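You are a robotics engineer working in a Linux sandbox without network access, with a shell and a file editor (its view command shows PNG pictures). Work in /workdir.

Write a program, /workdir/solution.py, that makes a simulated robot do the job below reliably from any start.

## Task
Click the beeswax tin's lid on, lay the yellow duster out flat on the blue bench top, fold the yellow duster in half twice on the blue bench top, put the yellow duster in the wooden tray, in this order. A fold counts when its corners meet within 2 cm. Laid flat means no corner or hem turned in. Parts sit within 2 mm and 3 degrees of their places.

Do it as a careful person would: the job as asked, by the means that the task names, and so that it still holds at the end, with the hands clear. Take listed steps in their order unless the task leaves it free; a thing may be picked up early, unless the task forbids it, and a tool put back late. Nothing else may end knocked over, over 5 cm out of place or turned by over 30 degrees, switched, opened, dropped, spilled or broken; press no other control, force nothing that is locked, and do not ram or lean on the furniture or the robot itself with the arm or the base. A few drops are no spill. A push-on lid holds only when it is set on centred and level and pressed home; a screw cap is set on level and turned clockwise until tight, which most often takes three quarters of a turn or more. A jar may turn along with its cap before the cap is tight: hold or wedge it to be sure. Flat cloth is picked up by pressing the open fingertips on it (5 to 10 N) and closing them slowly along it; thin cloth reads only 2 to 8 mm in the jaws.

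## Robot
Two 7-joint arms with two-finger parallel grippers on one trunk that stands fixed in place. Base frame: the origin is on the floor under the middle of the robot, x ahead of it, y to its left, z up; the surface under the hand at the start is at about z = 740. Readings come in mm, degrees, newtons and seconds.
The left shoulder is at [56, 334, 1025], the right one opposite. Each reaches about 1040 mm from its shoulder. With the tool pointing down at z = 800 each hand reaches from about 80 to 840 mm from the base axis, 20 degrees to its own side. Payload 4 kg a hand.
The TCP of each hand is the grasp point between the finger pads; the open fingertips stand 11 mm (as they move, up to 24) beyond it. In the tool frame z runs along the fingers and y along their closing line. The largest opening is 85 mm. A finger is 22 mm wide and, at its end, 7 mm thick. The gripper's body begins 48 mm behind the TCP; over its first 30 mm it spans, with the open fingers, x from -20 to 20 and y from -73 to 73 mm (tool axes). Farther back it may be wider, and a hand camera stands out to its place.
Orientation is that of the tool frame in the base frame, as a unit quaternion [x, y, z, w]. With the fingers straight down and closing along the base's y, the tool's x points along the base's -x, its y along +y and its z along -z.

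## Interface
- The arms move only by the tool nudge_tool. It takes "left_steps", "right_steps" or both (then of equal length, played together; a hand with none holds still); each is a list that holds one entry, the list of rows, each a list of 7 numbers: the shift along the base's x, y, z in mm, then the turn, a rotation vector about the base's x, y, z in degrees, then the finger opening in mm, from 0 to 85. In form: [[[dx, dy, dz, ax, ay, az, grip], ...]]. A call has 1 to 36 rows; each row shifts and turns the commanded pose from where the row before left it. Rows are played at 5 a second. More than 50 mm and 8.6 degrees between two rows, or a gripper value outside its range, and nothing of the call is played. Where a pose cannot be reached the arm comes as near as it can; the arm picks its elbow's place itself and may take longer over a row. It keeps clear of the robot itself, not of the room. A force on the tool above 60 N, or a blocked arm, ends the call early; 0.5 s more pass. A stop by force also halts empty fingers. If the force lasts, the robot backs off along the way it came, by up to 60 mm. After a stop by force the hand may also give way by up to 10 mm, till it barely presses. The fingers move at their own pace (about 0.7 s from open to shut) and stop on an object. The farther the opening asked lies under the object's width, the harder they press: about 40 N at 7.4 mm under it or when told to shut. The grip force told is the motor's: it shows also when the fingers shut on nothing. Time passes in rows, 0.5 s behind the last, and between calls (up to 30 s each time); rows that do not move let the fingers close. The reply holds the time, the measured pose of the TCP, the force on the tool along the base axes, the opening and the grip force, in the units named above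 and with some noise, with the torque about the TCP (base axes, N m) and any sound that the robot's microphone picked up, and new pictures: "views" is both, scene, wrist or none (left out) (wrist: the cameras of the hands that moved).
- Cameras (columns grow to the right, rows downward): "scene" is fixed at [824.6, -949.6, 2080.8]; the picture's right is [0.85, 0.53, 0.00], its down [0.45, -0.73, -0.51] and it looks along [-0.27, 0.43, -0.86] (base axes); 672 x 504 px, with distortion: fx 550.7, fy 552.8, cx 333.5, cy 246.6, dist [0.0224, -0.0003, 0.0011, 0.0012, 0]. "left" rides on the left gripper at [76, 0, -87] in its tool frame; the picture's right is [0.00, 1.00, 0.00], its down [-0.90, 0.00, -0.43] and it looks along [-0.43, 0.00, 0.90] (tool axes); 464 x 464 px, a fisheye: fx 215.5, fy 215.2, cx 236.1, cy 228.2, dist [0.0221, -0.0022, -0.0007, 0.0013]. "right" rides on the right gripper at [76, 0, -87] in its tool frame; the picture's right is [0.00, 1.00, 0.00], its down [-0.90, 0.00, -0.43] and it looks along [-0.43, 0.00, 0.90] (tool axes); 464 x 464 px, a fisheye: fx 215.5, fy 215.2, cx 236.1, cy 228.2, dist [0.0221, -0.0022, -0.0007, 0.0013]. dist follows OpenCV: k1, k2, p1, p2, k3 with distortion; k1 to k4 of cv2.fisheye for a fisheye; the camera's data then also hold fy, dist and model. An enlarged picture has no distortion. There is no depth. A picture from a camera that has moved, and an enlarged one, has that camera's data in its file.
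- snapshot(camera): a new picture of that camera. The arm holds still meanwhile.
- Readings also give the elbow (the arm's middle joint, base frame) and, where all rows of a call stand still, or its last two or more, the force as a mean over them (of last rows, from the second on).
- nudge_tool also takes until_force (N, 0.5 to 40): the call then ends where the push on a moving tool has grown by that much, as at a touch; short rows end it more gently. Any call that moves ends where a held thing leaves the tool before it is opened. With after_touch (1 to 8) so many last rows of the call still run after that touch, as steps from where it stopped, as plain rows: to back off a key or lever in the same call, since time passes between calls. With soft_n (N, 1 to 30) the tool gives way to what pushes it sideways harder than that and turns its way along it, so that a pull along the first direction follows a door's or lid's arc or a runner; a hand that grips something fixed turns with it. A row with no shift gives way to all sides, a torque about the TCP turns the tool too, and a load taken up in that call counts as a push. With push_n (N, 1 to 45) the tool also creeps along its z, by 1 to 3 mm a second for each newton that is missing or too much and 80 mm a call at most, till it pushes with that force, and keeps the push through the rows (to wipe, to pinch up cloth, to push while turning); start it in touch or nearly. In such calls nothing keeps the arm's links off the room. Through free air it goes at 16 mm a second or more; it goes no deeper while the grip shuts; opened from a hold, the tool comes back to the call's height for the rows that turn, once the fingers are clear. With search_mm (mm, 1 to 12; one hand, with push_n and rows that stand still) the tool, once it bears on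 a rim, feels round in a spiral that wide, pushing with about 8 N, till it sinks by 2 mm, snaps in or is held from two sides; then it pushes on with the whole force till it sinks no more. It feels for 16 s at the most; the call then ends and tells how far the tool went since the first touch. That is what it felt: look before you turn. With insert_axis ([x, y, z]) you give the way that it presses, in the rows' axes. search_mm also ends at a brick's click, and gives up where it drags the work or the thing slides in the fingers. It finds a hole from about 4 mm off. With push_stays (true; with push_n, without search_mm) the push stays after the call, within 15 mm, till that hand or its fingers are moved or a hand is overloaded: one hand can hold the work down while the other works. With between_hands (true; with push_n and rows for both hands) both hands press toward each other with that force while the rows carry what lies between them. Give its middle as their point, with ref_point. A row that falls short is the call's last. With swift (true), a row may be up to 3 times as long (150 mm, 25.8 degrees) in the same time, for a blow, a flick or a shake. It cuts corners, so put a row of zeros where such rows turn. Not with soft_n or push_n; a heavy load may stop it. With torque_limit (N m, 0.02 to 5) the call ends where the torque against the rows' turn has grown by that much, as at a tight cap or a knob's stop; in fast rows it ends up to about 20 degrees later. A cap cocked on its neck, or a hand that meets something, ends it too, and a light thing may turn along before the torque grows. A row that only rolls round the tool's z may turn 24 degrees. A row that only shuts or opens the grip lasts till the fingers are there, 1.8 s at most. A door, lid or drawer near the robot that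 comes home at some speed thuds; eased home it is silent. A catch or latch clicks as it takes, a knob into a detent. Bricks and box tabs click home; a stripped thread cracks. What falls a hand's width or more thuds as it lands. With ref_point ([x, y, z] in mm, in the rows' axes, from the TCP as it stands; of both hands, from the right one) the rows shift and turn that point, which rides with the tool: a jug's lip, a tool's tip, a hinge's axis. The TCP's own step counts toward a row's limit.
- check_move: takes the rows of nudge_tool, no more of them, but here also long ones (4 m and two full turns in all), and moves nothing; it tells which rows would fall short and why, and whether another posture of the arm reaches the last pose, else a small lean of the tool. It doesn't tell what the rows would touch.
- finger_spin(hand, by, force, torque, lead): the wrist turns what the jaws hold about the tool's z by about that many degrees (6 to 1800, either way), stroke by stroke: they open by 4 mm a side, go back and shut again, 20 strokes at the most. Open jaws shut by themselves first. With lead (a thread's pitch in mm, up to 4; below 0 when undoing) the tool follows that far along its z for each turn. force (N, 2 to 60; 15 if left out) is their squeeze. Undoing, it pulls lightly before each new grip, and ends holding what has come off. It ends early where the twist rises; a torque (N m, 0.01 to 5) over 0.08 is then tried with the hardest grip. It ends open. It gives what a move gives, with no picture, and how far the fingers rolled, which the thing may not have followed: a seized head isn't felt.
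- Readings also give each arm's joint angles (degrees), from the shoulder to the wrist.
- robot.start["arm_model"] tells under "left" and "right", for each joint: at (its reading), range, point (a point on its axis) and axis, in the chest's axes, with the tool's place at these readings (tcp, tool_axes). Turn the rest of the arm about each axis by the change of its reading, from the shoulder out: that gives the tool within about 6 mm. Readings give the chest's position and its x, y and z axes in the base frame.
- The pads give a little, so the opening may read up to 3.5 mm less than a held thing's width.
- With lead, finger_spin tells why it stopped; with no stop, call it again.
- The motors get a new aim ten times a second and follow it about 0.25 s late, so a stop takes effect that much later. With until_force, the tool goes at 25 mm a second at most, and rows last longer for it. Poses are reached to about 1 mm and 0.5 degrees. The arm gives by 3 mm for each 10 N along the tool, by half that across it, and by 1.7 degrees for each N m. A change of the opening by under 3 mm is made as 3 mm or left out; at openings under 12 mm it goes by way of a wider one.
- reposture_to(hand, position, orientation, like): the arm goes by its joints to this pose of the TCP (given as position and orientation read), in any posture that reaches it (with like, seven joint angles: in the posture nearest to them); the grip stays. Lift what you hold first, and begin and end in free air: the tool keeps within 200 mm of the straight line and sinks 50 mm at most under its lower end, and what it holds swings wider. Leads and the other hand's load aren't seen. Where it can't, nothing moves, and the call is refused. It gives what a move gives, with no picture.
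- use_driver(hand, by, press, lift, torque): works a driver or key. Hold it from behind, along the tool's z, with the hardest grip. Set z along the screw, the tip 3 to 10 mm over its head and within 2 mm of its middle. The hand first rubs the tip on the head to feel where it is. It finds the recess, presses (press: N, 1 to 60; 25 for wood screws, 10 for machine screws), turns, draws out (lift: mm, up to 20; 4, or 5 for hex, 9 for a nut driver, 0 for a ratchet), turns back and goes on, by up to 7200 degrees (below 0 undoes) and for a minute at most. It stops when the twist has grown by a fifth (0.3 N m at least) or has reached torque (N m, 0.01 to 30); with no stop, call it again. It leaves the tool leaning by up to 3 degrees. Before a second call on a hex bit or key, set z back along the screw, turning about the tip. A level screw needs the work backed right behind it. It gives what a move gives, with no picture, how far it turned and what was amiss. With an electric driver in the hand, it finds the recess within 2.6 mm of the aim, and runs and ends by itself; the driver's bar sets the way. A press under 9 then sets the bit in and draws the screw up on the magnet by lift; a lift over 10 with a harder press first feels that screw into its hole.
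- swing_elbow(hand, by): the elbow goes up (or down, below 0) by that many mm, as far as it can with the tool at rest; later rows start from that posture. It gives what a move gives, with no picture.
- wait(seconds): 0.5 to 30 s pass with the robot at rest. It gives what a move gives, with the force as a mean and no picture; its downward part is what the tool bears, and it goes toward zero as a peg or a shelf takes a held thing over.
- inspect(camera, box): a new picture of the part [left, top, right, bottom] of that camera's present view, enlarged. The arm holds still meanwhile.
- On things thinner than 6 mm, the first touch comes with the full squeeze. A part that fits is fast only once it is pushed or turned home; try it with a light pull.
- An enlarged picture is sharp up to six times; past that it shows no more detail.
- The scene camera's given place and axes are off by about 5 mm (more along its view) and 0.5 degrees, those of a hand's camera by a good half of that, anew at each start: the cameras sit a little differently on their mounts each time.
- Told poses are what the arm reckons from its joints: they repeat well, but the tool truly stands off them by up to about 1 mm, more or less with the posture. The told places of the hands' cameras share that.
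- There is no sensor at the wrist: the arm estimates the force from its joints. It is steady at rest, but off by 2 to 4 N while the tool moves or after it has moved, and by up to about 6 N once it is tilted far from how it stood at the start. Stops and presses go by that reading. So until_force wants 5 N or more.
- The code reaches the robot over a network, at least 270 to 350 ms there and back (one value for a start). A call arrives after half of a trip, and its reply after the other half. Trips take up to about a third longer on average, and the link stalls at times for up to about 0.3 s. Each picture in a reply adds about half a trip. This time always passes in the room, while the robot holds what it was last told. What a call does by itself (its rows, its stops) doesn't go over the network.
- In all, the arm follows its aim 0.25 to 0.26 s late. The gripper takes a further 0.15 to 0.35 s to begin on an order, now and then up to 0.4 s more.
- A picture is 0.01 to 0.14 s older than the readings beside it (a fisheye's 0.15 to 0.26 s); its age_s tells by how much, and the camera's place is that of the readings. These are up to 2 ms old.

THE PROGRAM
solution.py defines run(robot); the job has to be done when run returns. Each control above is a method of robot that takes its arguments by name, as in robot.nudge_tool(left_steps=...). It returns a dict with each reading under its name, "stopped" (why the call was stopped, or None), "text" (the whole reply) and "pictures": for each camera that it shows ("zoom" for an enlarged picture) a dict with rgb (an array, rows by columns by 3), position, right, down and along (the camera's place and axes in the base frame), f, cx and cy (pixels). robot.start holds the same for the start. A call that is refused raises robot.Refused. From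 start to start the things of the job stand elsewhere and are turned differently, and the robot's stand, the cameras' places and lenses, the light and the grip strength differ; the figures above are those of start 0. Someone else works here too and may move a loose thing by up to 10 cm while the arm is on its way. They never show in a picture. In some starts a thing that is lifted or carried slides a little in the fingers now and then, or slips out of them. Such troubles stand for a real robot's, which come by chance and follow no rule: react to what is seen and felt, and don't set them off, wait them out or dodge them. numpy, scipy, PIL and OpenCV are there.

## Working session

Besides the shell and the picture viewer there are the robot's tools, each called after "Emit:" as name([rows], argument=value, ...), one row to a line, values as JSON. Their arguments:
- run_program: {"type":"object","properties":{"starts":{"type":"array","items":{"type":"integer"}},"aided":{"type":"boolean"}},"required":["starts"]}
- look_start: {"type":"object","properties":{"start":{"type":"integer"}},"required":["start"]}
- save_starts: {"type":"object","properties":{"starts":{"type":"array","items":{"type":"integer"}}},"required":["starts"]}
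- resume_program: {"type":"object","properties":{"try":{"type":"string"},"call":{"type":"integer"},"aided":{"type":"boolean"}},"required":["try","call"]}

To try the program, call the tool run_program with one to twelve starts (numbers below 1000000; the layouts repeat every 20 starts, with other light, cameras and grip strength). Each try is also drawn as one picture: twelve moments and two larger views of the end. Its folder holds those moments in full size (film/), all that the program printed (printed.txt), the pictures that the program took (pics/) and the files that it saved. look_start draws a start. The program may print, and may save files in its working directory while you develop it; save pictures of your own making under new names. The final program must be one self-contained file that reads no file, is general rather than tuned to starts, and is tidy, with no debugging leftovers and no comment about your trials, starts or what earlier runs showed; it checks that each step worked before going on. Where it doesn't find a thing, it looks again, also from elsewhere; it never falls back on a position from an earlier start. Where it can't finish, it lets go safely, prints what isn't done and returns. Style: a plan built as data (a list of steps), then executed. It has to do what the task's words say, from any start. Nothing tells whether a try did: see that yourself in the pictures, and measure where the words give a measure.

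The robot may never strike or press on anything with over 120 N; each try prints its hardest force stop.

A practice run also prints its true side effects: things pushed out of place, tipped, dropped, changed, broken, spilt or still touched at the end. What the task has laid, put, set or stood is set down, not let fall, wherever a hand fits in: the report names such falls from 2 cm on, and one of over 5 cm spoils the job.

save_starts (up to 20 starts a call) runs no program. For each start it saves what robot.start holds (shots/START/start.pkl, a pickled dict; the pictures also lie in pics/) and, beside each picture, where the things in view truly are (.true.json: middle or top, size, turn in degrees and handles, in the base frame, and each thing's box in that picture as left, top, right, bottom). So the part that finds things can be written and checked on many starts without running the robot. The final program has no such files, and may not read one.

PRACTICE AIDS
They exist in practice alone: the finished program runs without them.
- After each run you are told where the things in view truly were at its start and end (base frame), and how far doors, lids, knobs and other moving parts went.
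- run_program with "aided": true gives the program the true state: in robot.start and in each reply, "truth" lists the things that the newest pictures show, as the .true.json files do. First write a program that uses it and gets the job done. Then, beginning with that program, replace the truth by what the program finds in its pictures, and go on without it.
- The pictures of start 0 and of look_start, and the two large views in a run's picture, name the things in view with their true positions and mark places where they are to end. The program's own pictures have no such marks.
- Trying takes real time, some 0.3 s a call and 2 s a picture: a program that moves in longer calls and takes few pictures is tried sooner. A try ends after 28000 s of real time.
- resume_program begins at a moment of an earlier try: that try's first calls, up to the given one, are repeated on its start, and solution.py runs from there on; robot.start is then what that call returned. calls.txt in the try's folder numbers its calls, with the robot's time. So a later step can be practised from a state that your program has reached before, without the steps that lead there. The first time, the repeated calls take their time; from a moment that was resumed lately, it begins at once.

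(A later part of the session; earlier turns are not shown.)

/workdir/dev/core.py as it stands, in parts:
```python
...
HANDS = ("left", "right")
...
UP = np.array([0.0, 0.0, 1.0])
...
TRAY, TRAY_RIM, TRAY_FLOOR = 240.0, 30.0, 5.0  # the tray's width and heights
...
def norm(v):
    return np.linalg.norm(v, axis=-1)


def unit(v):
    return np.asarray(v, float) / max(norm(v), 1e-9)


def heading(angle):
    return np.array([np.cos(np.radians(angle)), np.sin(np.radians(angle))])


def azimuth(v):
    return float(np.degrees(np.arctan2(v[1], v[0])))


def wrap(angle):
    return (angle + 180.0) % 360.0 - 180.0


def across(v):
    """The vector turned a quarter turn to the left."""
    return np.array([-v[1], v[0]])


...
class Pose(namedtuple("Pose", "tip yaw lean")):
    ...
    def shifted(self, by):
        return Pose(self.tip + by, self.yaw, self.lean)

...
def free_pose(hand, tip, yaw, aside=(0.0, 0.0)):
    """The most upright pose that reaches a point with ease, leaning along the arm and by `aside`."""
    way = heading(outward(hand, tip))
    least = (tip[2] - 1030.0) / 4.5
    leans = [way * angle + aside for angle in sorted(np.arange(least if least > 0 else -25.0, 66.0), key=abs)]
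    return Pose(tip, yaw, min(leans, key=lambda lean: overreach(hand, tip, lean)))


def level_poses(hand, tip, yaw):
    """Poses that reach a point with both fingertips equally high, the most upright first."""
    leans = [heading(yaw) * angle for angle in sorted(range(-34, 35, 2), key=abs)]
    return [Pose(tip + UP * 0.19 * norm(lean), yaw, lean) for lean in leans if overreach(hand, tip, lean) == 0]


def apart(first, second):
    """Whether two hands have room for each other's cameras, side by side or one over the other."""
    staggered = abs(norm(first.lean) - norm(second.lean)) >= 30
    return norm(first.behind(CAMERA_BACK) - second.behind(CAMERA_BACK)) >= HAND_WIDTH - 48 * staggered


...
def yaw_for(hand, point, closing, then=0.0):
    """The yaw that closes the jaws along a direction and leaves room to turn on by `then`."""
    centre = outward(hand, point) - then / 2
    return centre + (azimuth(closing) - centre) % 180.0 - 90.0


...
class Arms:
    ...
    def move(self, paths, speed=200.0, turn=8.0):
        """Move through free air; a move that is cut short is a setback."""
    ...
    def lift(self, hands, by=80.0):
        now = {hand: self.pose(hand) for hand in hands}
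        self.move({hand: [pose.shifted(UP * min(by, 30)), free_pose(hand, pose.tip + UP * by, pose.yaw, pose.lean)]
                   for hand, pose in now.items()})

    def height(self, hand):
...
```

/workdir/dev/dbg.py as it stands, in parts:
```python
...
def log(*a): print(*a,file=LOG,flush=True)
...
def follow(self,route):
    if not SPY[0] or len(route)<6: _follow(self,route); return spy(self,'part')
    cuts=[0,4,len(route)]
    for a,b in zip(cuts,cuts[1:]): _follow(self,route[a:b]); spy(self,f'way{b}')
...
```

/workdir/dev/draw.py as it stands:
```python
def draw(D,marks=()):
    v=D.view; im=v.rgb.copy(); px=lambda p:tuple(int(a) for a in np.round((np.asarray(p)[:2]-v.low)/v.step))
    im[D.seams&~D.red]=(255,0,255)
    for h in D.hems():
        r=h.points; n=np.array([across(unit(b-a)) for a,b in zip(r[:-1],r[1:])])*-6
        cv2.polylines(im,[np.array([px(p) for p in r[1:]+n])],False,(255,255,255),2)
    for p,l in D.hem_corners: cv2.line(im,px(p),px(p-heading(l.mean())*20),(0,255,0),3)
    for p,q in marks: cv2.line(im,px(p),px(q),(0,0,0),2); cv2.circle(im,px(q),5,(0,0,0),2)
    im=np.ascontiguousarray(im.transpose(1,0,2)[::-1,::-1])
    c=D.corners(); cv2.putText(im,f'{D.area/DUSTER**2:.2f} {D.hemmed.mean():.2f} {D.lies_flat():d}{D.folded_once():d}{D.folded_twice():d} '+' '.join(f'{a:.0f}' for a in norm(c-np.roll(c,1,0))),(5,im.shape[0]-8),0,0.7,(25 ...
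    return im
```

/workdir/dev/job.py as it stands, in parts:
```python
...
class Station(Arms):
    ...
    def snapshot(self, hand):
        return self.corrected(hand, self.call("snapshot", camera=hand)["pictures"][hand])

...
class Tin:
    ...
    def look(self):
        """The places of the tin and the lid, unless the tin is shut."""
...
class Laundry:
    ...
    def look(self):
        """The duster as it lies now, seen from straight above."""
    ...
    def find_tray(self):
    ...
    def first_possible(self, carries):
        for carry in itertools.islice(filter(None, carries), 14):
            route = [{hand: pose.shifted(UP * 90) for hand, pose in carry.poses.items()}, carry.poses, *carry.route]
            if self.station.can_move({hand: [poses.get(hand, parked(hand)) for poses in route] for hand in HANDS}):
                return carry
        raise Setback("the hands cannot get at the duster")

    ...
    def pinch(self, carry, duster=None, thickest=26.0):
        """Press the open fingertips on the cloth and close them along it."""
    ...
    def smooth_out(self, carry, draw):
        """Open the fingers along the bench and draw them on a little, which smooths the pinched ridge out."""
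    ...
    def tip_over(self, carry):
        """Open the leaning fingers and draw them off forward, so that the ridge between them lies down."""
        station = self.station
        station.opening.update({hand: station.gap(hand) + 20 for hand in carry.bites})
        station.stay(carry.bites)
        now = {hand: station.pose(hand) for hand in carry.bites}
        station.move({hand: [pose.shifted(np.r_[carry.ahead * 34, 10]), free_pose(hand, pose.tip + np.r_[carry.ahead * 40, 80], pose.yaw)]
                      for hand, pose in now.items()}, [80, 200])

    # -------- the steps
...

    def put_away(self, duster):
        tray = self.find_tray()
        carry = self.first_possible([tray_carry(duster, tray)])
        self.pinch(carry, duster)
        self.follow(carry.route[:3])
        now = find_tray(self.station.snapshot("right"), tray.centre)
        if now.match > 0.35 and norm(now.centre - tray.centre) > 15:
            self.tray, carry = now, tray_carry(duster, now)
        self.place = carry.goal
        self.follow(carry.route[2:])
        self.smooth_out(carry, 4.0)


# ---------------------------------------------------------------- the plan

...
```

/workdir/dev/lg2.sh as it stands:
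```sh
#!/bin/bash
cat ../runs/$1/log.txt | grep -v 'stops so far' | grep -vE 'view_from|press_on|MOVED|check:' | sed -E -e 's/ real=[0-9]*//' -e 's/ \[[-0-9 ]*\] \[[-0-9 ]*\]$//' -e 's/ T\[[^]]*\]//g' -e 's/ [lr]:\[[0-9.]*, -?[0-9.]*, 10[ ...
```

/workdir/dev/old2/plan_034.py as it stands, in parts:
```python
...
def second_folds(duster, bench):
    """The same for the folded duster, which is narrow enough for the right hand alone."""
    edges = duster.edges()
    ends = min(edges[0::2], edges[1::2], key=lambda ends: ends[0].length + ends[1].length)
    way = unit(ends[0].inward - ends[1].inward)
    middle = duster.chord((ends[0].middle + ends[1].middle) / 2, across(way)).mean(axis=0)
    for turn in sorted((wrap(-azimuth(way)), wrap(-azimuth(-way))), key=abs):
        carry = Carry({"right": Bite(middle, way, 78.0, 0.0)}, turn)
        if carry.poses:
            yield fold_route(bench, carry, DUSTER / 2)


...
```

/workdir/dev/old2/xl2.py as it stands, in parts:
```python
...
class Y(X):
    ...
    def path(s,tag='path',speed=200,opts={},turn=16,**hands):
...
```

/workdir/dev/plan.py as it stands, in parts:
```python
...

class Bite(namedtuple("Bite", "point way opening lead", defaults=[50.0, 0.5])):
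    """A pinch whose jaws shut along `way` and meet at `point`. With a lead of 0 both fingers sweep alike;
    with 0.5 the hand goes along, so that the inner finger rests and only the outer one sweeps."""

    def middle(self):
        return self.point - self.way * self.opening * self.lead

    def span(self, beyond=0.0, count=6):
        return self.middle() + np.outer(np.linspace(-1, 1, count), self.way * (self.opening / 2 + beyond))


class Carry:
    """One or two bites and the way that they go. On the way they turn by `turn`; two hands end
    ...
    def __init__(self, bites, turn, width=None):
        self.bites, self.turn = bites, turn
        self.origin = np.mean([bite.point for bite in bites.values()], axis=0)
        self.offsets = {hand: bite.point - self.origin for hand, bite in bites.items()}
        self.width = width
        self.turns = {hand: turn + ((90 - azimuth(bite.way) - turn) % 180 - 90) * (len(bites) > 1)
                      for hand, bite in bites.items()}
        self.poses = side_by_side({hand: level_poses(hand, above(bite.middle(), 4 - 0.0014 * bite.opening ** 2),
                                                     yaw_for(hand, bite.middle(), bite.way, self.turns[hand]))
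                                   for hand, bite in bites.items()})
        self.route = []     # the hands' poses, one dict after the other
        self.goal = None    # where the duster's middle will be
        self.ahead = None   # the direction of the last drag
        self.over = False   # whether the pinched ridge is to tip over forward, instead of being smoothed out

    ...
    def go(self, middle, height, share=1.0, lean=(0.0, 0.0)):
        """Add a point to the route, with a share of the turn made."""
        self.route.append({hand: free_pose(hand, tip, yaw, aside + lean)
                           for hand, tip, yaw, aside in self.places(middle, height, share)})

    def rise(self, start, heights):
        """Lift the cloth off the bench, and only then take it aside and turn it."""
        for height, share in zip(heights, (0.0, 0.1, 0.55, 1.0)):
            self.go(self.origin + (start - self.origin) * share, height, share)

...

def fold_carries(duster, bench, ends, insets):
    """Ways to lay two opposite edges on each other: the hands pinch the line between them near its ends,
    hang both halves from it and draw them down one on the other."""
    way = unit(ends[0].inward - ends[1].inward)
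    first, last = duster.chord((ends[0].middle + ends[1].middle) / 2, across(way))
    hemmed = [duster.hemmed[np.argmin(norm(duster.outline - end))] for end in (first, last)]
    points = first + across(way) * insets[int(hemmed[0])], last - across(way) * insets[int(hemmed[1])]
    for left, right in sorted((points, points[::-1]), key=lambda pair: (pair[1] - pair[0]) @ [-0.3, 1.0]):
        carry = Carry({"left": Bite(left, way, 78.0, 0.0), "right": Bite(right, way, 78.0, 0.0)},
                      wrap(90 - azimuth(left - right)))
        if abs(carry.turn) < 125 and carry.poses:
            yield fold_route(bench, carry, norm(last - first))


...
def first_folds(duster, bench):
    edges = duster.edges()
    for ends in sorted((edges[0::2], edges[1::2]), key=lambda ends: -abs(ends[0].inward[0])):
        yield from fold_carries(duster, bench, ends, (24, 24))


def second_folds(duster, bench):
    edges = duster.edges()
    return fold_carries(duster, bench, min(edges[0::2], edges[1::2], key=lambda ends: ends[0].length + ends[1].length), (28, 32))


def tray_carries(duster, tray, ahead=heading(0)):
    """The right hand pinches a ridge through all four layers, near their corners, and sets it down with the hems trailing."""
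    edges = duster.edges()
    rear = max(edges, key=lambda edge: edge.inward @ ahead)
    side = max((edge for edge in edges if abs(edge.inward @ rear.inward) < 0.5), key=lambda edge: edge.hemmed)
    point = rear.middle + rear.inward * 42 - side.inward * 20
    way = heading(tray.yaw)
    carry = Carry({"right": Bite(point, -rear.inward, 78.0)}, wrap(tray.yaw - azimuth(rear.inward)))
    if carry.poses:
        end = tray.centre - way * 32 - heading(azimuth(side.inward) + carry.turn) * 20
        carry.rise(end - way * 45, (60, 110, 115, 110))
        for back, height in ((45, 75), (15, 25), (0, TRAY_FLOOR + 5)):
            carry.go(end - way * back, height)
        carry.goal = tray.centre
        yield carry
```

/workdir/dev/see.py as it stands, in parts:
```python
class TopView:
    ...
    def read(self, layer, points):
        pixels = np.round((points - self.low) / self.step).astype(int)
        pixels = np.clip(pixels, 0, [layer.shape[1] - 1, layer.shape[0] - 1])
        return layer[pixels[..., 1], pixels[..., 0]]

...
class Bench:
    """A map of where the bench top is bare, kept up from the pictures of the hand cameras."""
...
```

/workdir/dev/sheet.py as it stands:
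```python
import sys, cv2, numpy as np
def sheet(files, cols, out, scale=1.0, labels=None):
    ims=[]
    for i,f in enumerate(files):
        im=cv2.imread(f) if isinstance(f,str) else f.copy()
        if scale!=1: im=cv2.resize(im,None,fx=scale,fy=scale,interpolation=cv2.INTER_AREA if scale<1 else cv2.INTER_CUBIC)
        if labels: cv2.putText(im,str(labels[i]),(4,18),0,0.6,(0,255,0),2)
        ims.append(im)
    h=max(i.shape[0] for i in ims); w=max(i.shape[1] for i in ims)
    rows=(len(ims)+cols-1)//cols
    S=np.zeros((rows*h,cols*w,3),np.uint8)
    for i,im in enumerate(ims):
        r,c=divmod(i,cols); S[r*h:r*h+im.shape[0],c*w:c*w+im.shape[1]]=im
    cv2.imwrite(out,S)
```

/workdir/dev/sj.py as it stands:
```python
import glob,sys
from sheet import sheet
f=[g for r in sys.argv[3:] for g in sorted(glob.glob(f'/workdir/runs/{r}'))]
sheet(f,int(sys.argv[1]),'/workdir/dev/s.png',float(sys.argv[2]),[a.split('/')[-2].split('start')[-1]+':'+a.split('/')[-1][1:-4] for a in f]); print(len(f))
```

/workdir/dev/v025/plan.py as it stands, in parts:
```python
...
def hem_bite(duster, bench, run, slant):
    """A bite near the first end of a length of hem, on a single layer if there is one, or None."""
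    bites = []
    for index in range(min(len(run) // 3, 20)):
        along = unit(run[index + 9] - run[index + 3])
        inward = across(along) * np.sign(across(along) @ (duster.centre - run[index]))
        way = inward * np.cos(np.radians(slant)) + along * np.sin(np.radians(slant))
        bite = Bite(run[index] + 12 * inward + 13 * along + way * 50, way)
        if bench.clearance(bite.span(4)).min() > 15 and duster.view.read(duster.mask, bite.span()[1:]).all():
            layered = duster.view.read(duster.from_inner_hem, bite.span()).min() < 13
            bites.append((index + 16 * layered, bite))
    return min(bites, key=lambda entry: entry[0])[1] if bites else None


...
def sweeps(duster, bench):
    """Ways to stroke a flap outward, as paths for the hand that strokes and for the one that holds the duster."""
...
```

```bash
cd /workdir/dev; mkdir -p old3; cp core.py see.py plan.py job.py dbg.py old3/
python3 - <<'E'
import re
p=open('plan.py').read()
p=p.replace('''class Bite(namedtuple("Bite", "point way opening lead", defaults=[50.0, 0.5])):
    """A pinch whose jaws shut along `way` and meet at `point`. With a lead of 0 both fingers sweep alike;
    with 0.5 the hand goes along, so that the inner finger rests and only the outer one sweeps."""
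''','''class Bite(namedtuple("Bite", "point way opening lead slant", defaults=[50.0, 0.5, 0.0])):
    """A pinch whose jaws shut along `way` and meet at `point`. With a lead of 0 both fingers sweep alike;
    with 0.5 the hand goes along, so that the inner finger rests and only the outer one sweeps.
    Slanted fingers press with their corners, which takes the lower layers along."""
''')
p=p.replace('''yaw_for(hand, bite.middle(), bite.way, self.turns[hand]))
''','''yaw_for(hand, bite.middle(), bite.way, self.turns[hand]), bite.slant)
''')
p=p.replace('''def fold_carries(duster, bench, ends, insets):''','''def fold_carries(duster, bench, ends, at_fold, at_hem):''')
p=p.replace('''    hemmed = [duster.hemmed[np.argmin(norm(duster.outline - end))] for end in (first, last)]
    points = first + across(way) * insets[int(hemmed[0])], last - across(way) * insets[int(hemmed[1])]
    for left, right in sorted((points, points[::-1]), key=lambda pair: (pair[1] - pair[0]) @ [-0.3, 1.0]):
        carry = Carry({"left": Bite(left, way, 78.0, 0.0), "right": Bite(right, way, 78.0, 0.0)},
                      wrap(90 - azimuth(left - right)))
''','''    bites = []
    for end, inward in ((first, across(way)), (last, -across(way))):
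        inset, slant = at_hem if duster.hemmed[norm(duster.outline - end) < 40].mean() > 0.5 else at_fold
        bites.append(Bite(end + inward * inset, way, 78.0, 0.0, slant))
    for left, right in sorted((bites, bites[::-1]), key=lambda pair: (pair[1].point - pair[0].point) @ [-0.3, 1.0]):
        carry = Carry({"left": left, "right": right}, wrap(90 - azimuth(left.point - right.point)))
''')
p=p.replace("yield from fold_carries(duster, bench, ends, (24, 24))","yield from fold_carries(duster, bench, ends, (24, 0), (24, 0))")
p=p.replace('''    return fold_carries(duster, bench, min(edges[0::2], edges[1::2], key=lambda ends: ends[0].length + ends[1].length), (28, 32))
''','''    ends = min(edges[0::2], edges[1::2], key=lambda ends: ends[0].length + ends[1].length)
    for slant in (30, 0):
        yield from fold_carries(duster, bench, ends, (27, 0), (40, slant))
''')
i=p.index('def tray_carries')
p=p[:i]+'''def tray_carries(duster, tray, slant=0):
    """The right hand pinches a ridge through all four layers, along the last fold, and sets it down with the hems trailing."""
    way = heading(tray.yaw)
    edges = duster.edges()
    fold = min(edges, key=lambda edge: edge.hemmed + edge.inward @ way)
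    side = max((edge for edge in edges if abs(edge.inward @ fold.inward) < 0.5), key=lambda edge: edge.hemmed)
    point = fold.middle + fold.inward * 105 - side.inward * 15
    carry = Carry({"right": Bite(point, fold.inward, 78.0, 0.5, slant)}, wrap(tray.yaw - azimuth(-fold.inward)))
    if carry.poses:
        end = tray.centre - way * 20 - heading(azimuth(side.inward) + carry.turn) * 15
        carry.rise(end - way * 45, (60, 120, 125, 120))
        for back, height in ((45, 85), (15, 30), (0, TRAY_FLOOR + 6)):
            carry.go(end - way * back, height)
        carry.goal = tray.centre
        yield carry
'''
open('plan.py','w').write(p)
c=open('core.py').read()
c=c.replace('''def level_poses(hand, tip, yaw):''','''def level_poses(hand, tip, yaw, slant=0.0):''')
c=c.replace('''for angle in sorted(range(-34, 35, 2), key=abs)]''','''for angle in sorted(range(-34, 35, 2), key=abs) if abs(angle) >= slant]''')
c=c.replace('''        now = {hand: self.pose(hand) for hand in hands}
        self.move({hand: [pose.shifted(UP * min(by, 30)), free_pose(hand, pose.tip + UP * by, pose.yaw, pose.lean)]
                   for hand, pose in now.items()})
''','''        """Raise the hands; two of them also draw apart."""
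        now = {hand: self.pose(hand) for hand in hands}
        middle = np.mean([pose.tip[:2] for pose in now.values()], axis=0)
        self.move({hand: [pose.shifted(UP * min(by, 40)),
                          free_pose(hand, pose.tip + np.r_[30 * unit(pose.tip[:2] - middle), by], pose.yaw, pose.lean)]
                   for hand, pose in now.items()})
''')
open('core.py','w').write(c)
j=open('job.py').read()
j=j.replace('''        now = {hand: station.pose(hand) for hand in carry.bites}
        station.move({hand: [pose.shifted(np.r_[carry.ahead * 34, 10]), free_pose(hand, pose.tip + np.r_[carry.ahead * 40, 80], pose.yaw)]
                      for hand, pose in now.items()}, [80, 200])
''','''        station.move({hand: [station.pose(hand).shifted(np.r_[carry.ahead * 34, 10])] for hand in carry.bites}, 80)
        station.lift(carry.bites)
''')
a=j.index('    def put_away'); b=j.index('# ---------------------------------------------------------------- the plan')
j=j[:a]+'''    def put_away(self, duster):
        tray = self.find_tray()
        carry = self.first_possible(tray_carries(duster, tray))
        self.pinch(carry, duster)
        self.follow(carry.route[:4])
        now = find_tray(self.station.snapshot("right"), tray.centre)
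        if now.match > 0.35 and norm(now.centre - tray.centre) > 15:
            self.tray, carry = now, next(tray_carries(duster, now), carry)
        self.place = carry.goal
        self.follow(carry.route[4:])
        self.smooth_out(carry, 6.0)


'''+j[b:]
open('job.py','w').write(j)
E
grep -n "def places" -A12 plan.py; ls; cat xp*.py | head -0; ls old2; cat t9.py
```

```text
38:    def places(self, middle, height, share):
39-        for hand, offset in self.offsets.items():
40-            reach, way, tilt = norm(offset), heading(azimuth(offset) + self.turn * share), self.poses[hand].lean @ unit(offset)
41-            if self.width:
42-                reach += (self.width / 2 - reach) * share
43-                tilt = -splay(reach)
44-            centre = outward(hand, middle + way * reach)
45-            yaw = np.clip(self.poses[hand].yaw + self.turns[hand] * share, centre - 140, centre + 140)
46-            yield hand, above(middle + way * reach, height + 0.19 * abs(tilt)), yaw, way * tilt
47-
48-    def go(self, middle, height, share=1.0, lean=(0.0, 0.0)):
49-        """Add a point to the route, with a share of the turn made."""
50-        self.route.append({hand: free_pose(hand, tip, yaw, aside + lean)
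brief.py
colors.py
core.py
d.png
dbg.py
draw.py
f.sh
heaps.py
job.py
kin.py
lb.sh
ld.py
lg.sh
lg2.sh
log.txt
looks.py
mk.sh
multi.py
old
old2
old3
pic.py
plan.py
s.png
scene0.png
scene12.png
scene18.png
scene6.png
see.py
sh.py
sheet.py
show.py
sj.py
t1.py
t2.py
t3.py
t4.py
t5.py
t6.py
t7.py
t8.py
t9.py
v025
xp.py
xp2.py
xp3.py
act.py
dbg.py
e1.py
e10.py
e11.py
e12.py
e13.py
e14.py
e15.py
e16.py
e17.py
e2.py
e3.py
e4.py
e5.py
e6.py
e7.py
e8.py
e9.py
job_034.py
plan_034.py
t1.py
t2.py
x6.py
xf.py
xg.py
xl2.py
xlib.py
xr.py
from ld import *
D,b,t=ld('/workdir/runs/036_start7/x002_look.pkl')
for c in second_folds(D,b):
  print(c.bites,c.poses,c.turn)
  for r in c.route[-4:]: print(r)
D,b,t=ld('/workdir/runs/036_start7/x003_look.pkl')
c=next(tray_carries(D,Tray(np.array([491.,-460]),-1,1)))
print(c.poses)
for r in c.route: print(r)
```

```bash
cd /workdir/dev; ./lg2.sh 038_start7 260 | grep -E 'CARRY|SEEN|cloth|pinch' | head -60; ls ../runs/038_start7
```

```text
   SEEN x001_look #9 area 1.06 hemmed 1.00 flaps [] flat 1 once 0 twice 0 [330.3 336.7 337.9 337.6] [ 382.2 -154.9  718.8 -145.2  699.9  192.2  362.8  174.8]
   cloth [[384, -153, 748], [714, -145, 745], [700, 188, 741], [367, 171, 748]] top 749.0 open 1.0 DIST [330, 333, 334, 324, 465, 469]
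   CARRY over True turn -4 width 0 left bite [531.4 160.4] az -176 yaw -86 lean [ 0. -0.] -> [520.  116.5 754. ] yaw -90; right bite [ 549.5 -132. ] az -176 yaw 94 lean [-0.  0.] -> [ 520.  -176.5  754. ] yaw 90;
[pinch] t=224.3 #16 l:[532.2, 159.9, 765.8] F[-1.1, -0.4, 7.9] g3.6/2.8 r:[550.0, -131.3, 765.3] F[-2.4, 1.0, 7.8] g4.8/3.9
[pinch] t=226.2 #17 l:[532.1, 159.9, 766.3] F[-0.6, -0.7, 1.7] g4.8/0.0 r:[549.8, -131.2, 765.8] F[-0.4, 0.6, -0.9] g5.1/0.4
[pinch] t=227.9 #18 l:[531.3, 160.4, 765.9] F[0.0, -1.1, 4.3] g2.7/20.5 r:[550.3, -131.8, 765.4] F[-1.0, 1.8, 1.6] g3.6/20.7
   cloth [[389, -191, 743], [387, -197, 741], [387, 137, 741], [391, 133, 750]] top 767.0 open 0.49 DIST [7, 334, 11, 324, 328, 330]
   SEEN x002_look #28 area 0.52 hemmed 0.68 flaps [] flat 0 once 1 twice 0 [334.8 149.4 337.3 169.7] [ 390.6 -197.8  539.9 -199.9  556.9  136.9  387.2  137. ]
   cloth [[389, -191, 743], [387, -197, 741], [387, 137, 741], [391, 133, 750]] top 767.0 open 0.49 DIST [7, 334, 11, 324, 328, 330]
   CARRY over True turn -90 width 0 left bite [416.7 -29.3] az 90 yaw -0 lean [ 0. -0.] -> [520.   -6.5 754. ] yaw -90; right bite [523.7 -29.8] az 90 yaw -0 lean [-30.    0.1] -> [ 520.  -113.5  759.7] yaw -90;
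[pinch] t=260.3 #35 l:[418.4, -30.8, 766.3] F[0.2, 0.5, 7.9] g3.6/20.8 r:[535.4, -29.4, 767.0] F[-0.4, -2.4, 9.1] g3.9/21.3
   SPY pinch
   cloth [[389, -159, 743], [388, -167, 741], [391, 102, 741], [396, 97, 751]] top 775.0 open 0.38 DIST [8, 269, 12, 256, 261, 264]
   cloth [[397, 26, 789], [414, 7, 763], [419, 28, 778], [447, 21, 789]] top 947.0 open 0.07 DIST [36, 26, 31, 50, 25, 44]
   cloth [[393, 28, 747], [370, 10, 741], [389, 28, 744], [398, 28, 742]] top 782.0 open 0.23 DIST [30, 26, 9, 7, 5, 33]
calls.txt
film
film.png
log.txt
pics
printed.txt
solution.py
x001_look.pkl
x001_look.png
x001_s01_end.jpg
x002_look.pkl
x002_look.png
x002_s02_pinch.jpg
x002_s03_way4.jpg
x002_s04_way9.jpg
```

```bash
cd /workdir/dev; cat xp.py; echo ------; cat xp3.py; echo -----; cat ld.py; python3 t9.py | head -40
```

```text
import time
np.set_printoptions(precision=1, suppress=True, linewidth=200)
LOG=open('log.txt','w')
def log(*a): print(*a,file=LOG,flush=True)
def own(A):
    for t in A.state.get('truth') or []:
        if t['name']=='yellow duster': return np.array(t['own_corners'],float),t['top_z']
    return np.full((4,3),np.nan),0
def st(A,tag,hands):
    L=A.state
    log(f"  [{tag}] t={L['time']} real={time.time()%10000:.0f}",*[f"{h[0]}:{L[h+'_position']} lean {np.round(A.pose(h).lean,2).tolist()} F{L[h+'_force']} T{L[h+'_ft_torque']} g{L[h+'_finger_gap']}/{L[h+'_grip_force']}" for h in hands],L['stopped'] or '')
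def ext(o): return np.interp(o,[0,44,60,80,85],[24.3,22,19,13,11])
def press(A,poses,opening,force):
    for h in poses: A.opening[h]=opening
    A.move({h:[p.shifted(UP*50),p.shifted(UP*14)] for h,p in poses.items()},[300,120],16); st(A,'hover',poses)
    A.lower({h:p.shifted(UP*(ext(opening)-23+1.5)) for h,p in poses.items()},10.0)
    A.stay(poses,5,push_n=force); st(A,'pressed',poses)
def close(A,hands,profile,force):
    A.play({h:[[0,0,0.1*(-1)**i,0,0,0,g] for i,g in enumerate(profile)] for h in hands},push_n=force)
    for h in hands: A.opening[h]=profile[-1]
    st(A,'closed',hands)
def run(robot):
    A=Arms(robot); H='right'
    A.move({H:[look_pose(H,np.array([545.,0]),200.)],'left':[parked('left')]},300,16)
    A.call('snapshot',camera=H); c,_=own(A); log(c)
    FAST=[0]*6
    slow=lambda o:[o-4,o-8,o-12,o-16,o-21,o-26]+[0]*5
    for off,o,f,prof in [(-50,80,7,FAST),(50,80,15,FAST),(0,60,7,slow(60)),(-83,60,15,slow(60)),(83,60,4,FAST),(-17,60,7,FAST),(17,60,25,FAST)]:
        try:
            c0,_=own(A); p=np.array([c0[:,0].mean()+80,c0[:,1].mean()+off])
            log('TEST',off,o,f,'slow' if prof[0] else 'fast')
            press(A,{H:Pose(above(p,0),0.0,np.zeros(2))},o,f)
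            close(A,[H],prof,f)
            A.call('snapshot',camera=H); c1,top=own(A); log('   MOVED y',(c1-c0)[:,1],'x',(c1-c0)[:,0],'top',top)
            A.stay([H],2,push_n=5); close(A,[H],[o]*5,5); A.lift([H],50)
            c2,top=own(A); log('   AFTER y',(c2-c0)[:,1],'x',(c2-c0)[:,0],'top',top)
        except (Setback,robot.Refused) as e: log('ERR',e)
------
def run(robot):
    st=Station(robot)
    st.opening.update(left=78.,right=78.)
    def poses(s,a,b,z): return {'left':Pose(np.array([590.-s,0,z]),0.,np.array([a,0.])),'right':Pose(np.array([590.,0,z]),0.,np.array([-b,0.]))}
    for a,b,s0 in ((36,0,140),(30,0,155),(24,14,140)):
        st.move({h:[p] for h,p in poses(s0+10,a,b,840).items()},300,16)
        r=st.robot.check_move(**st.steps(st.rows({h:[p] for h,p in poses(20,a,b,840).items()},2000.,60.,60.)))
        log('CHECK',' | '.join(l[:200] for l in r['text'].split('\n') if not l.startswith(('left_','right_','chest','time'))))
        st.lower({'left':poses(50,a,b,840)['left']},6.0)
        log('a',a,'b',b,'s',st.pose('right').tip-st.pose('left').tip)
        p=st.call('inspect',camera='scene',box=[320,130,460,235])['pictures']['zoom']['rgb']
        cv2.imwrite(f'x001_s{a}.jpg',p[...,::-1])
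        st.move({h:[p] for h,p in poses(s0+30,a,b,840).items()},300,16)
-----
import sys,glob,pickle,time; sys.path.insert(0,'/workdir')
from solution import *
np.set_printoptions(precision=0, suppress=True, linewidth=200)
def ld(f):
    (pics,a,k),b,T=pickle.load(open(f,'rb'))
    B=Bench.__new__(Bench); B.__dict__.update(b); B.view=TopView([pics[0]],Bench.LOW,Bench.HIGH,Bench.STEP)
    return Duster(TopView(pics,*a,**k),B),B,T
def files(*specs):
    f=[]
    for r in specs:
        r,*rg=r.split(':'); g=sorted(glob.glob(f'/workdir/runs/{r}/x*look.pkl'))
        f+=[g[int(i)-1] for i in rg[0].split(',')] if len(rg)==1 else g[int(rg[0])-1:int(rg[1])] if rg else g
    return f
def up(im): return np.ascontiguousarray(im.transpose(1,0,2)[::-1,::-1])
def grid(ims,cols,size,labels,out='/workdir/dev/s.png'):
    rows=(len(ims)+cols-1)//cols; o=np.zeros((rows*size[1],cols*size[0],3),np.uint8)
    for i,(im,l) in enumerate(zip(ims,labels)):
        k=min(size[0]/im.shape[1],size[1]/im.shape[0],1); im=cv2.resize(im,None,fx=k,fy=k,interpolation=cv2.INTER_AREA); cv2.putText(im,l,(2,14),0,0.5,(255,255,255),2)
        y,x=i//cols*size[1],i%cols*size[0]; o[y:y+im.shape[0],x:x+im.shape[1]]=im[:size[1],:size[0]]
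    cv2.imwrite(out,o[...,::-1])
def lab(f): return f.split('/')[-2].split('start')[-1]+':'+f.split('/')[-1][1:4]
{'left': Bite(point=array([416., -29.]), way=array([-0.,  1.]), opening=78.0, lead=0.0), 'right': Bite(point=array([525., -28.]), way=array([-0.,  1.]), opening=78.0, lead=0.0)} {'left': Pose(tip=array([416., -29., 735.]), yaw=0.14705275084568825, lean=array([0., 0.])), 'right': Pose(tip=array([525., -28., 741.]), yaw=0.14705275084568825, lean=array([-30.,  -0.]))} -90.14705275084566
{'left': Pose(tip=array([306.,  -6., 795.]), yaw=np.float64(-90.0), lean=array([-18.,   0.])), 'right': Pose(tip=array([ 306., -114.,  801.]), yaw=np.float64(-90.0), lean=array([-18.,  30.]))}
{'left': Pose(tip=array([360.,  -6., 788.]), yaw=np.float64(-90.0), lean=array([-18.,   0.])), 'right': Pose(tip=array([ 360., -114.,  794.]), yaw=np.float64(-90.0), lean=array([-18.,  30.]))}
{'left': Pose(tip=array([500.,  -6., 772.]), yaw=np.float64(-90.0), lean=array([-18.,   0.])), 'right': Pose(tip=array([ 500., -114.,  778.]), yaw=np.float64(-90.0), lean=array([-18.,  30.]))}
{'left': Pose(tip=array([520.,  -6., 754.]), yaw=np.float64(-90.0), lean=array([-22.,   0.])), 'right': Pose(tip=array([ 520., -114.,  760.]), yaw=np.float64(-90.0), lean=array([-22.,  30.]))}
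{'left': Bite(point=array([525., -28.]), way=array([-0.,  1.]), opening=78.0, lead=0.0), 'right': Bite(point=array([416., -29.]), way=array([-0.,  1.]), opening=78.0, lead=0.0)} {'left': Pose(tip=array([525., -28., 735.]), yaw=0.14705275084567404, lean=array([0., 0.])), 'right': Pose(tip=array([416., -29., 741.]), yaw=0.14705275084568825, lean=array([30.,  0.]))} 89.85294724915428
{'left': Pose(tip=array([306.,  -6., 795.]), yaw=np.float64(86.2501357422627), lean=array([-18.,   0.])), 'right': Pose(tip=array([ 306., -114.,  801.]), yaw=np.float64(90.0), lean=array([-18.,  30.]))}
{'left': Pose(tip=array([360.,  -6., 788.]), yaw=np.float64(89.99999999999999), lean=array([-18.,   0.])), 'right': Pose(tip=array([ 360., -114.,  794.]), yaw=np.float64(90.0), lean=array([-18.,  30.]))}
{'left': Pose(tip=array([500.,  -6., 772.]), yaw=np.float64(89.99999999999999), lean=array([-18.,   0.])), 'right': Pose(tip=array([ 500., -114.,  778.]), yaw=np.float64(90.0), lean=array([-18.,  30.]))}
{'left': Pose(tip=array([520.,  -6., 754.]), yaw=np.float64(89.99999999999999), lean=array([-22.,   0.])), 'right': Pose(tip=array([ 520., -114.,  760.]), yaw=np.float64(90.0), lean=array([-22.,  30.]))}
{'right': Pose(tip=array([449., -65., 735.]), yaw=90.73379417632191, lean=array([-0.,  0.]))}
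{'right': Pose(tip=array([410., -66., 800.]), yaw=np.float64(90.73379417632191), lean=array([0., 0.]))}
{'right': Pose(tip=array([ 411., -107.,  850.]), yaw=np.float64(90.56041475868972), lean=array([0., 0.]))}
{'right': Pose(tip=array([ 413., -293.,  855.]), yaw=np.float64(89.78020737934486), lean=array([0., 0.]))}
{'right': Pose(tip=array([ 415., -479.,  850.]), yaw=np.float64(89.0), lean=array([0., 0.]))}
{'right': Pose(tip=array([ 415., -479.,  815.]), yaw=np.float64(89.0), lean=array([0., 0.]))}
{'right': Pose(tip=array([ 445., -479.,  765.]), yaw=np.float64(89.0), lean=array([0., 0.]))}
{'right': Pose(tip=array([ 460., -479.,  750.]), yaw=np.float64(89.0), lean=array([0., 0.]))}
```

```bash
cd /workdir/dev; cat >> dbg.py <<'E'
class Cap(Exception): pass
CAP=[1e9]
_run=run
def _capped(self):
    if self.station.state['time']>CAP[0]: raise Cap()
def caphook(name):
    f=getattr(Laundry,name)
    def g(self,*a,**k): _capped(self); return f(self,*a,**k)
    setattr(Laundry,name,g)
caphook('spread')
def run(robot):
    try: _run(robot)
    except Cap: print('CAP')
    except Exception: print(traceback.format_exc()); log(traceback.format_exc())
E
cat > res.py <<'E'
CAP[0]=0
_mp=make_plan
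def make_plan(st):
    st.bench=Bench([st.snapshot(h) for h in HANDS]); st.bench.tin=np.array([493.,283.]); st.camera_error={'left':np.array([1.7,-.6,0])}
    p=_mp(st); p[2].look.__self__.place=np.array([545.,0]); return p[2:]
E
./mk.sh core.py see.py plan.py job.py draw.py dbg.py res.py; python3 -c "import sys; sys.path.insert(0,'/workdir'); import solution"
```

```text
(no output)
```

Emit:
resume_program(try="020_start7", call=101, aided=true)

```text
start 7: the program ran to its end; ended at 231 s after 18 calls; force stops 0; side effects: duster is still touched; picture: runs/040_start7/film.png
truly, at the start (base frame, mm): beeswax tin middle [493.0, 283.0, 754.0], turned -9.0 degrees; beeswax lid middle [410.0, 443.0, 745.0], turned 58.0 degrees; yellow duster middle [425.0, -65.0, 759.0], its own corners [[462.0, -10.0, 741.0], [544.0, -85.0, 741.0], [397.0, -27.0, 789.0], [397.0, 20.0, 741.0]], 22% lying open; blue bench top top [628.0, -10.0, 740.0], turned -90.0 degrees; duster tray top [491.0, -460.0, 745.0], turned -91.0 degrees; pink t-shirt middle [798.0, 425.0, 776.0], its own corners (two of the hem, then the upper outer ends) [[728.0, 423.0, 746.0], [789.0, 424.0, 746.0], [828.0, 329.0, 745.0], [741.0, 506.0, 749.0]], the middle of its top edge [883.0, 427.0, 747.0], 19% lying open; wash basket middle [793.0, 420.0, 777.0], turned -90.0 degrees
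truly, at the end (base frame, mm): beeswax tin middle [493.0, 283.0, 754.0], turned -9.0 degrees; beeswax lid middle [410.0, 443.0, 745.0], turned 58.0 degrees; yellow duster middle [417.0, -31.0, 860.0], its own corners [[394.0, -182.0, 789.0], [430.0, -197.0, 784.0], [418.0, 138.0, 780.0], [389.0, 128.0, 790.0]], 9% lying open; blue bench top top [628.0, -10.0, 740.0], turned -90.0 degrees; duster tray top [491.0, -460.0, 745.0], turned -91.0 degrees; wooden tray middle [491.0, -460.0, 755.0], turned -91.0 degrees
Traceback (most recent call last):
  File "solution.py", line 1406, in run
    try: _run(robot)
         ~~~~^^^^^^^
  File "solution.py", line 1285, in run
    step.act(sight)
    ~~~~~~~~^^^^^^^
  File "solution.py", line 1261, in <lambda>
    lambda duster: laundry.fold(duster, first_folds, 8.0), 8),
                   ~~~~~~~~~~~~^^^^^^^^^^^^^^^^^^^^^^^^^^
  File "solution.py", line 1343, in g
    r=f(self,*a,**k)
  File "solution.py", line 1228, in fold
    self.follow(carry.route)
    ~~~~~~~~~~~^^^^^^^^^^^^^
  File "solution.py", line 1379, in follow
    for a,b in zip(cuts,cuts[1:]): _follow(self,route[a:b]); spy(self,f'way{b}')
                                                             ~~~^^^^^^^^^^^^^^^^
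  File "solution.py", line 1369, in spy
    u=project(st.robot.start['pictures']['scene'] if 'scene' in st.robot.start['pictures'] else SCENE[0],m); w=75 if max(norm(o) for o in c.offsets.values())>100 else 55
                                                                                                ~~~~~^^^
IndexError: list index out of range
```

```bash
cd /workdir/dev; sed -i "s/^def make_plan(st):/def make_plan(st):\n    SCENE.append(st.call('snapshot',camera='scene')['pictures']['scene'])/" res.py; ./mk.sh core.py see.py plan.py job.py draw.py dbg.py res.py; python3 -c "import sys; sys.path.insert(0,'/workdir'); import solution"
```

```text
(no output)
```

Emit:
resume_program(try="020_start7", call=101, aided=true)

```text
start 7: the program ran to its end; ended at 333 s after 80 calls; force stops 0; side effects: none; picture: runs/041_start7/film.png
truly, at the start (base frame, mm): beeswax tin middle [493.0, 283.0, 754.0], turned -9.0 degrees; beeswax lid middle [410.0, 443.0, 745.0], turned 58.0 degrees; yellow duster middle [425.0, -65.0, 759.0], its own corners [[462.0, -10.0, 741.0], [544.0, -85.0, 741.0], [397.0, -27.0, 789.0], [397.0, 20.0, 741.0]], 22% lying open; blue bench top top [628.0, -10.0, 740.0], turned -90.0 degrees; duster tray top [491.0, -460.0, 745.0], turned -91.0 degrees; pink t-shirt middle [798.0, 425.0, 776.0], its own corners (two of the hem, then the upper outer ends) [[728.0, 423.0, 746.0], [789.0, 424.0, 746.0], [828.0, 329.0, 745.0], [741.0, 506.0, 749.0]], the middle of its top edge [883.0, 427.0, 747.0], 19% lying open; wash basket middle [793.0, 420.0, 777.0], turned -90.0 degrees
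truly, at the end (base frame, mm): beeswax tin middle [493.0, 283.0, 754.0], turned -9.0 degrees; beeswax lid middle [410.0, 443.0, 745.0], turned 58.0 degrees; yellow duster middle [473.0, -465.0, 756.0], its own corners [[418.0, -382.0, 747.0], [395.0, -411.0, 746.0], [416.0, -385.0, 746.0], [446.0, -423.0, 746.0]], 20% lying open; blue bench top top [628.0, -10.0, 740.0], turned -90.0 degrees; duster tray top [491.0, -460.0, 745.0], turned -91.0 degrees; wooden tray middle [491.0, -460.0, 755.0], turned -91.0 degrees
Done.
```

```bash
cd /workdir/dev; ./lg2.sh 041_start7 230 | grep -E 'CARRY|SEEN|cloth|pinch|SPY|TRAY|>'; python3 sj.py 4 0.55 "041_start7/x*.jpg"
```

```text
   SEEN x001_look #9 area 1.06 hemmed 1.00 flaps [] flat 1 once 0 twice 0 [333.3 334.  337.8 338.6] [ 385.  -156.9  718.8 -145.2  700.8  192.1  362.6  175.6]
   cloth [[384, -153, 748], [714, -145, 745], [700, 188, 741], [367, 171, 748]] top 749.0 open 1.0 DIST [330, 333, 334, 324, 465, 469]
   CARRY over True turn -4 width 0 left bite [531.5 160. ] az -176 yaw -86 lean [ 0. -0.] -> [520.  116.5 754. ] yaw -90; right bite [ 549.5 -132.4] az -176 yaw 94 lean [-0.  0.] -> [ 520.  -176.5  754. ] yaw 90;
[pinch] t=224.3 #16 l:[533.3, 159.4, 765.8] F[-0.5, -0.3, 7.4] g3.9/3.1 r:[549.9, -131.7, 765.3] F[-1.5, 0.6, 7.3] g5.1/3.9
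[pinch] t=226.2 #17 l:[533.2, 159.5, 766.3] F[0.0, -0.5, 1.3] g4.8/0.0 r:[549.7, -131.7, 765.7] F[-0.6, -0.1, -0.9] g4.8/0.3
[pinch] t=227.9 #18 l:[532.8, 159.8, 765.9] F[0.4, -1.1, 5.0] g2.7/20.5 r:[550.1, -131.9, 765.4] F[-1.3, 0.9, 3.2] g3.6/20.9
   SPY pinch
   cloth [[419, -154, 743], [682, -145, 745], [664, 190, 741], [405, 174, 748]] top 774.0 open 0.8 DIST [263, 336, 260, 328, 422, 422]
   SPY way4
   cloth [[404, -184, 786], [437, -196, 783], [435, 138, 781], [403, 131, 787]] top 949.0 open 0.1 DIST [35, 334, 33, 315, 324, 329]
   SPY way9
   cloth [[390, -190, 743], [388, -197, 741], [387, 137, 741], [390, 133, 751]] top 783.0 open 0.46 DIST [8, 334, 11, 323, 327, 330]
   SPY end
   cloth [[390, -190, 743], [388, -197, 741], [387, 137, 741], [390, 133, 751]] top 768.0 open 0.49 DIST [8, 334, 11, 323, 327, 330]
   SEEN x002_look #33 area 0.52 hemmed 0.67 flaps [] flat 0 once 1 twice 0 [337.6 143.5 347.1 166.7] [ 392.2 -197.8  535.4 -206.6  555.8  139.8  389.1  139.8]
   cloth [[390, -190, 743], [388, -197, 741], [387, 137, 741], [390, 133, 751]] top 768.0 open 0.49 DIST [8, 334, 11, 323, 327, 330]
   CARRY over True turn -90 width 0 left bite [426.2 -29. ] az 90 yaw 0 lean [32.   0.2] -> [520.   -9.5 760.1] yaw -90; right bite [527.2 -28.2] az 90 yaw 0 lean [0. 0.] -> [ 520.  -110.5  754. ] yaw -90;
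[pinch] t=261.2 #40 l:[413.8, -29.7, 767.6] F[1.9, -0.7, 10.6] g4.8/14.2 r:[528.4, -27.4, 765.9] F[-1.0, 0.8, 7.3] g3.6/20.8
[pinch] t=263.2 #41 l:[413.9, -29.8, 767.7] F[2.7, -2.2, 3.1] g6.3/2.5 r:[528.5, -27.4, 765.9] F[-1.0, 0.7, 7.4] g3.6/20.9
[pinch] t=264.9 #42 l:[413.4, -29.2, 768.3] F[3.0, -2.8, 4.1] g3.6/20.7 r:[528.5, -27.5, 765.9] F[-1.1, 0.6, 7.3] g3.6/20.4
   SPY pinch
   cloth [[397, -155, 743], [401, -168, 741], [391, 105, 741], [395, 100, 751]] top 778.0 open 0.4 DIST [14, 273, 12, 255, 260, 268]
   SPY way4
   cloth [[405, 31, 797], [425, 2, 768], [425, 29, 783], [445, 22, 792]] top 954.0 open 0.06 DIST [46, 31, 23, 41, 24, 37]
   SPY way9
   cloth [[392, 29, 748], [364, -2, 741], [392, 28, 746], [396, 25, 744]] top 785.0 open 0.24 DIST [42, 41, 5, 7, 2, 42]
   SPY end
   cloth [[392, 29, 748], [364, -2, 741], [392, 27, 746], [396, 25, 744]] top 760.0 open 0.27 DIST [42, 41, 5, 7, 3, 42]
   SEEN x003_look #54 area 0.29 hemmed 0.55 flaps [23] flat 0 once 0 twice 1 [179.7 167.7 162.4 166.6] [ 390.1 -149.8  556.6 -129.9  557.8   32.4  391.2   29.9]
   cloth [[392, 29, 748], [364, -2, 741], [392, 27, 746], [396, 25, 744]] top 760.0 open 0.27 DIST [42, 41, 5, 7, 3, 42]
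   IN TRAY False
   cloth [[392, 29, 748], [364, -2, 741], [392, 27, 746], [396, 25, 744]] top 760.0 open 0.27 DIST [42, 41, 5, 7, 3, 42]
   TRAY Tray(centre=array([ 497. , -460.5]), yaw=0, match=0.8515057563781738) {'name': 'duster tray', 'top': [491.0, -460.0, 745.0], 'size': [233.0, 223.0], 'yaw': -91.0}
   CARRY over False turn 2 width 0 right bite [451.4 -30.8] az 178 yaw 88 lean [0. 0.] -> [ 476.3 -445.5  751. ] yaw 90;
[pinch] t=300.2 #62 r:[453.2, -28.8, 765.8] F[-1.2, -1.4, 16.8] g30.3/4.8
[pinch] t=301.9 #63 r:[451.0, -28.6, 766.9] F[-1.8, 1.1, 8.1] g6.3/14.1
[pinch] t=304.0 #64 r:[451.2, -28.0, 767.5] F[-0.2, -0.1, 1.6] g7.5/3.6
[pinch] t=305.6 #65 r:[451.9, -30.1, 767.5] F[-1.4, 1.8, 3.9] g7.5/3.0
[pinch] t=307.7 #66 r:[451.9, -30.2, 767.8] F[-0.8, 0.6, 1.6] g8.1/2.8
[pinch] t=314.2 #67 r:[451.8, -30.2, 767.8] F[-0.8, 0.6, 1.7] g8.1/2.7
   SPY pinch
   cloth [[390, 32, 748], [365, 6, 741], [386, 30, 746], [387, 26, 745]] top 785.0 open 0.2 DIST [37, 32, 4, 7, 5, 30]
   SPY part
   cloth [[402, -382, 802], [398, -408, 776], [410, -383, 794], [435, -409, 785]] top 888.0 open 0.1 DIST [37, 33, 37, 46, 11, 38]
   SPY part
   cloth [[410, -386, 748], [389, -413, 746], [410, -385, 746], [437, -423, 746]] top 797.0 open 0.17 DIST [34, 35, 47, 46, 2, 49]
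   SPY end
   cloth [[418, -382, 747], [395, -411, 746], [416, -385, 746], [446, -423, 746]] top 792.0 open 0.2 DIST [37, 33, 48, 50, 4, 52]
   IN TRAY True
   cloth [[418, -382, 747], [395, -411, 746], [416, -385, 746], [446, -423, 746]] top 792.0 open 0.2 DIST [37, 33, 48, 50, 4, 52]
12
```

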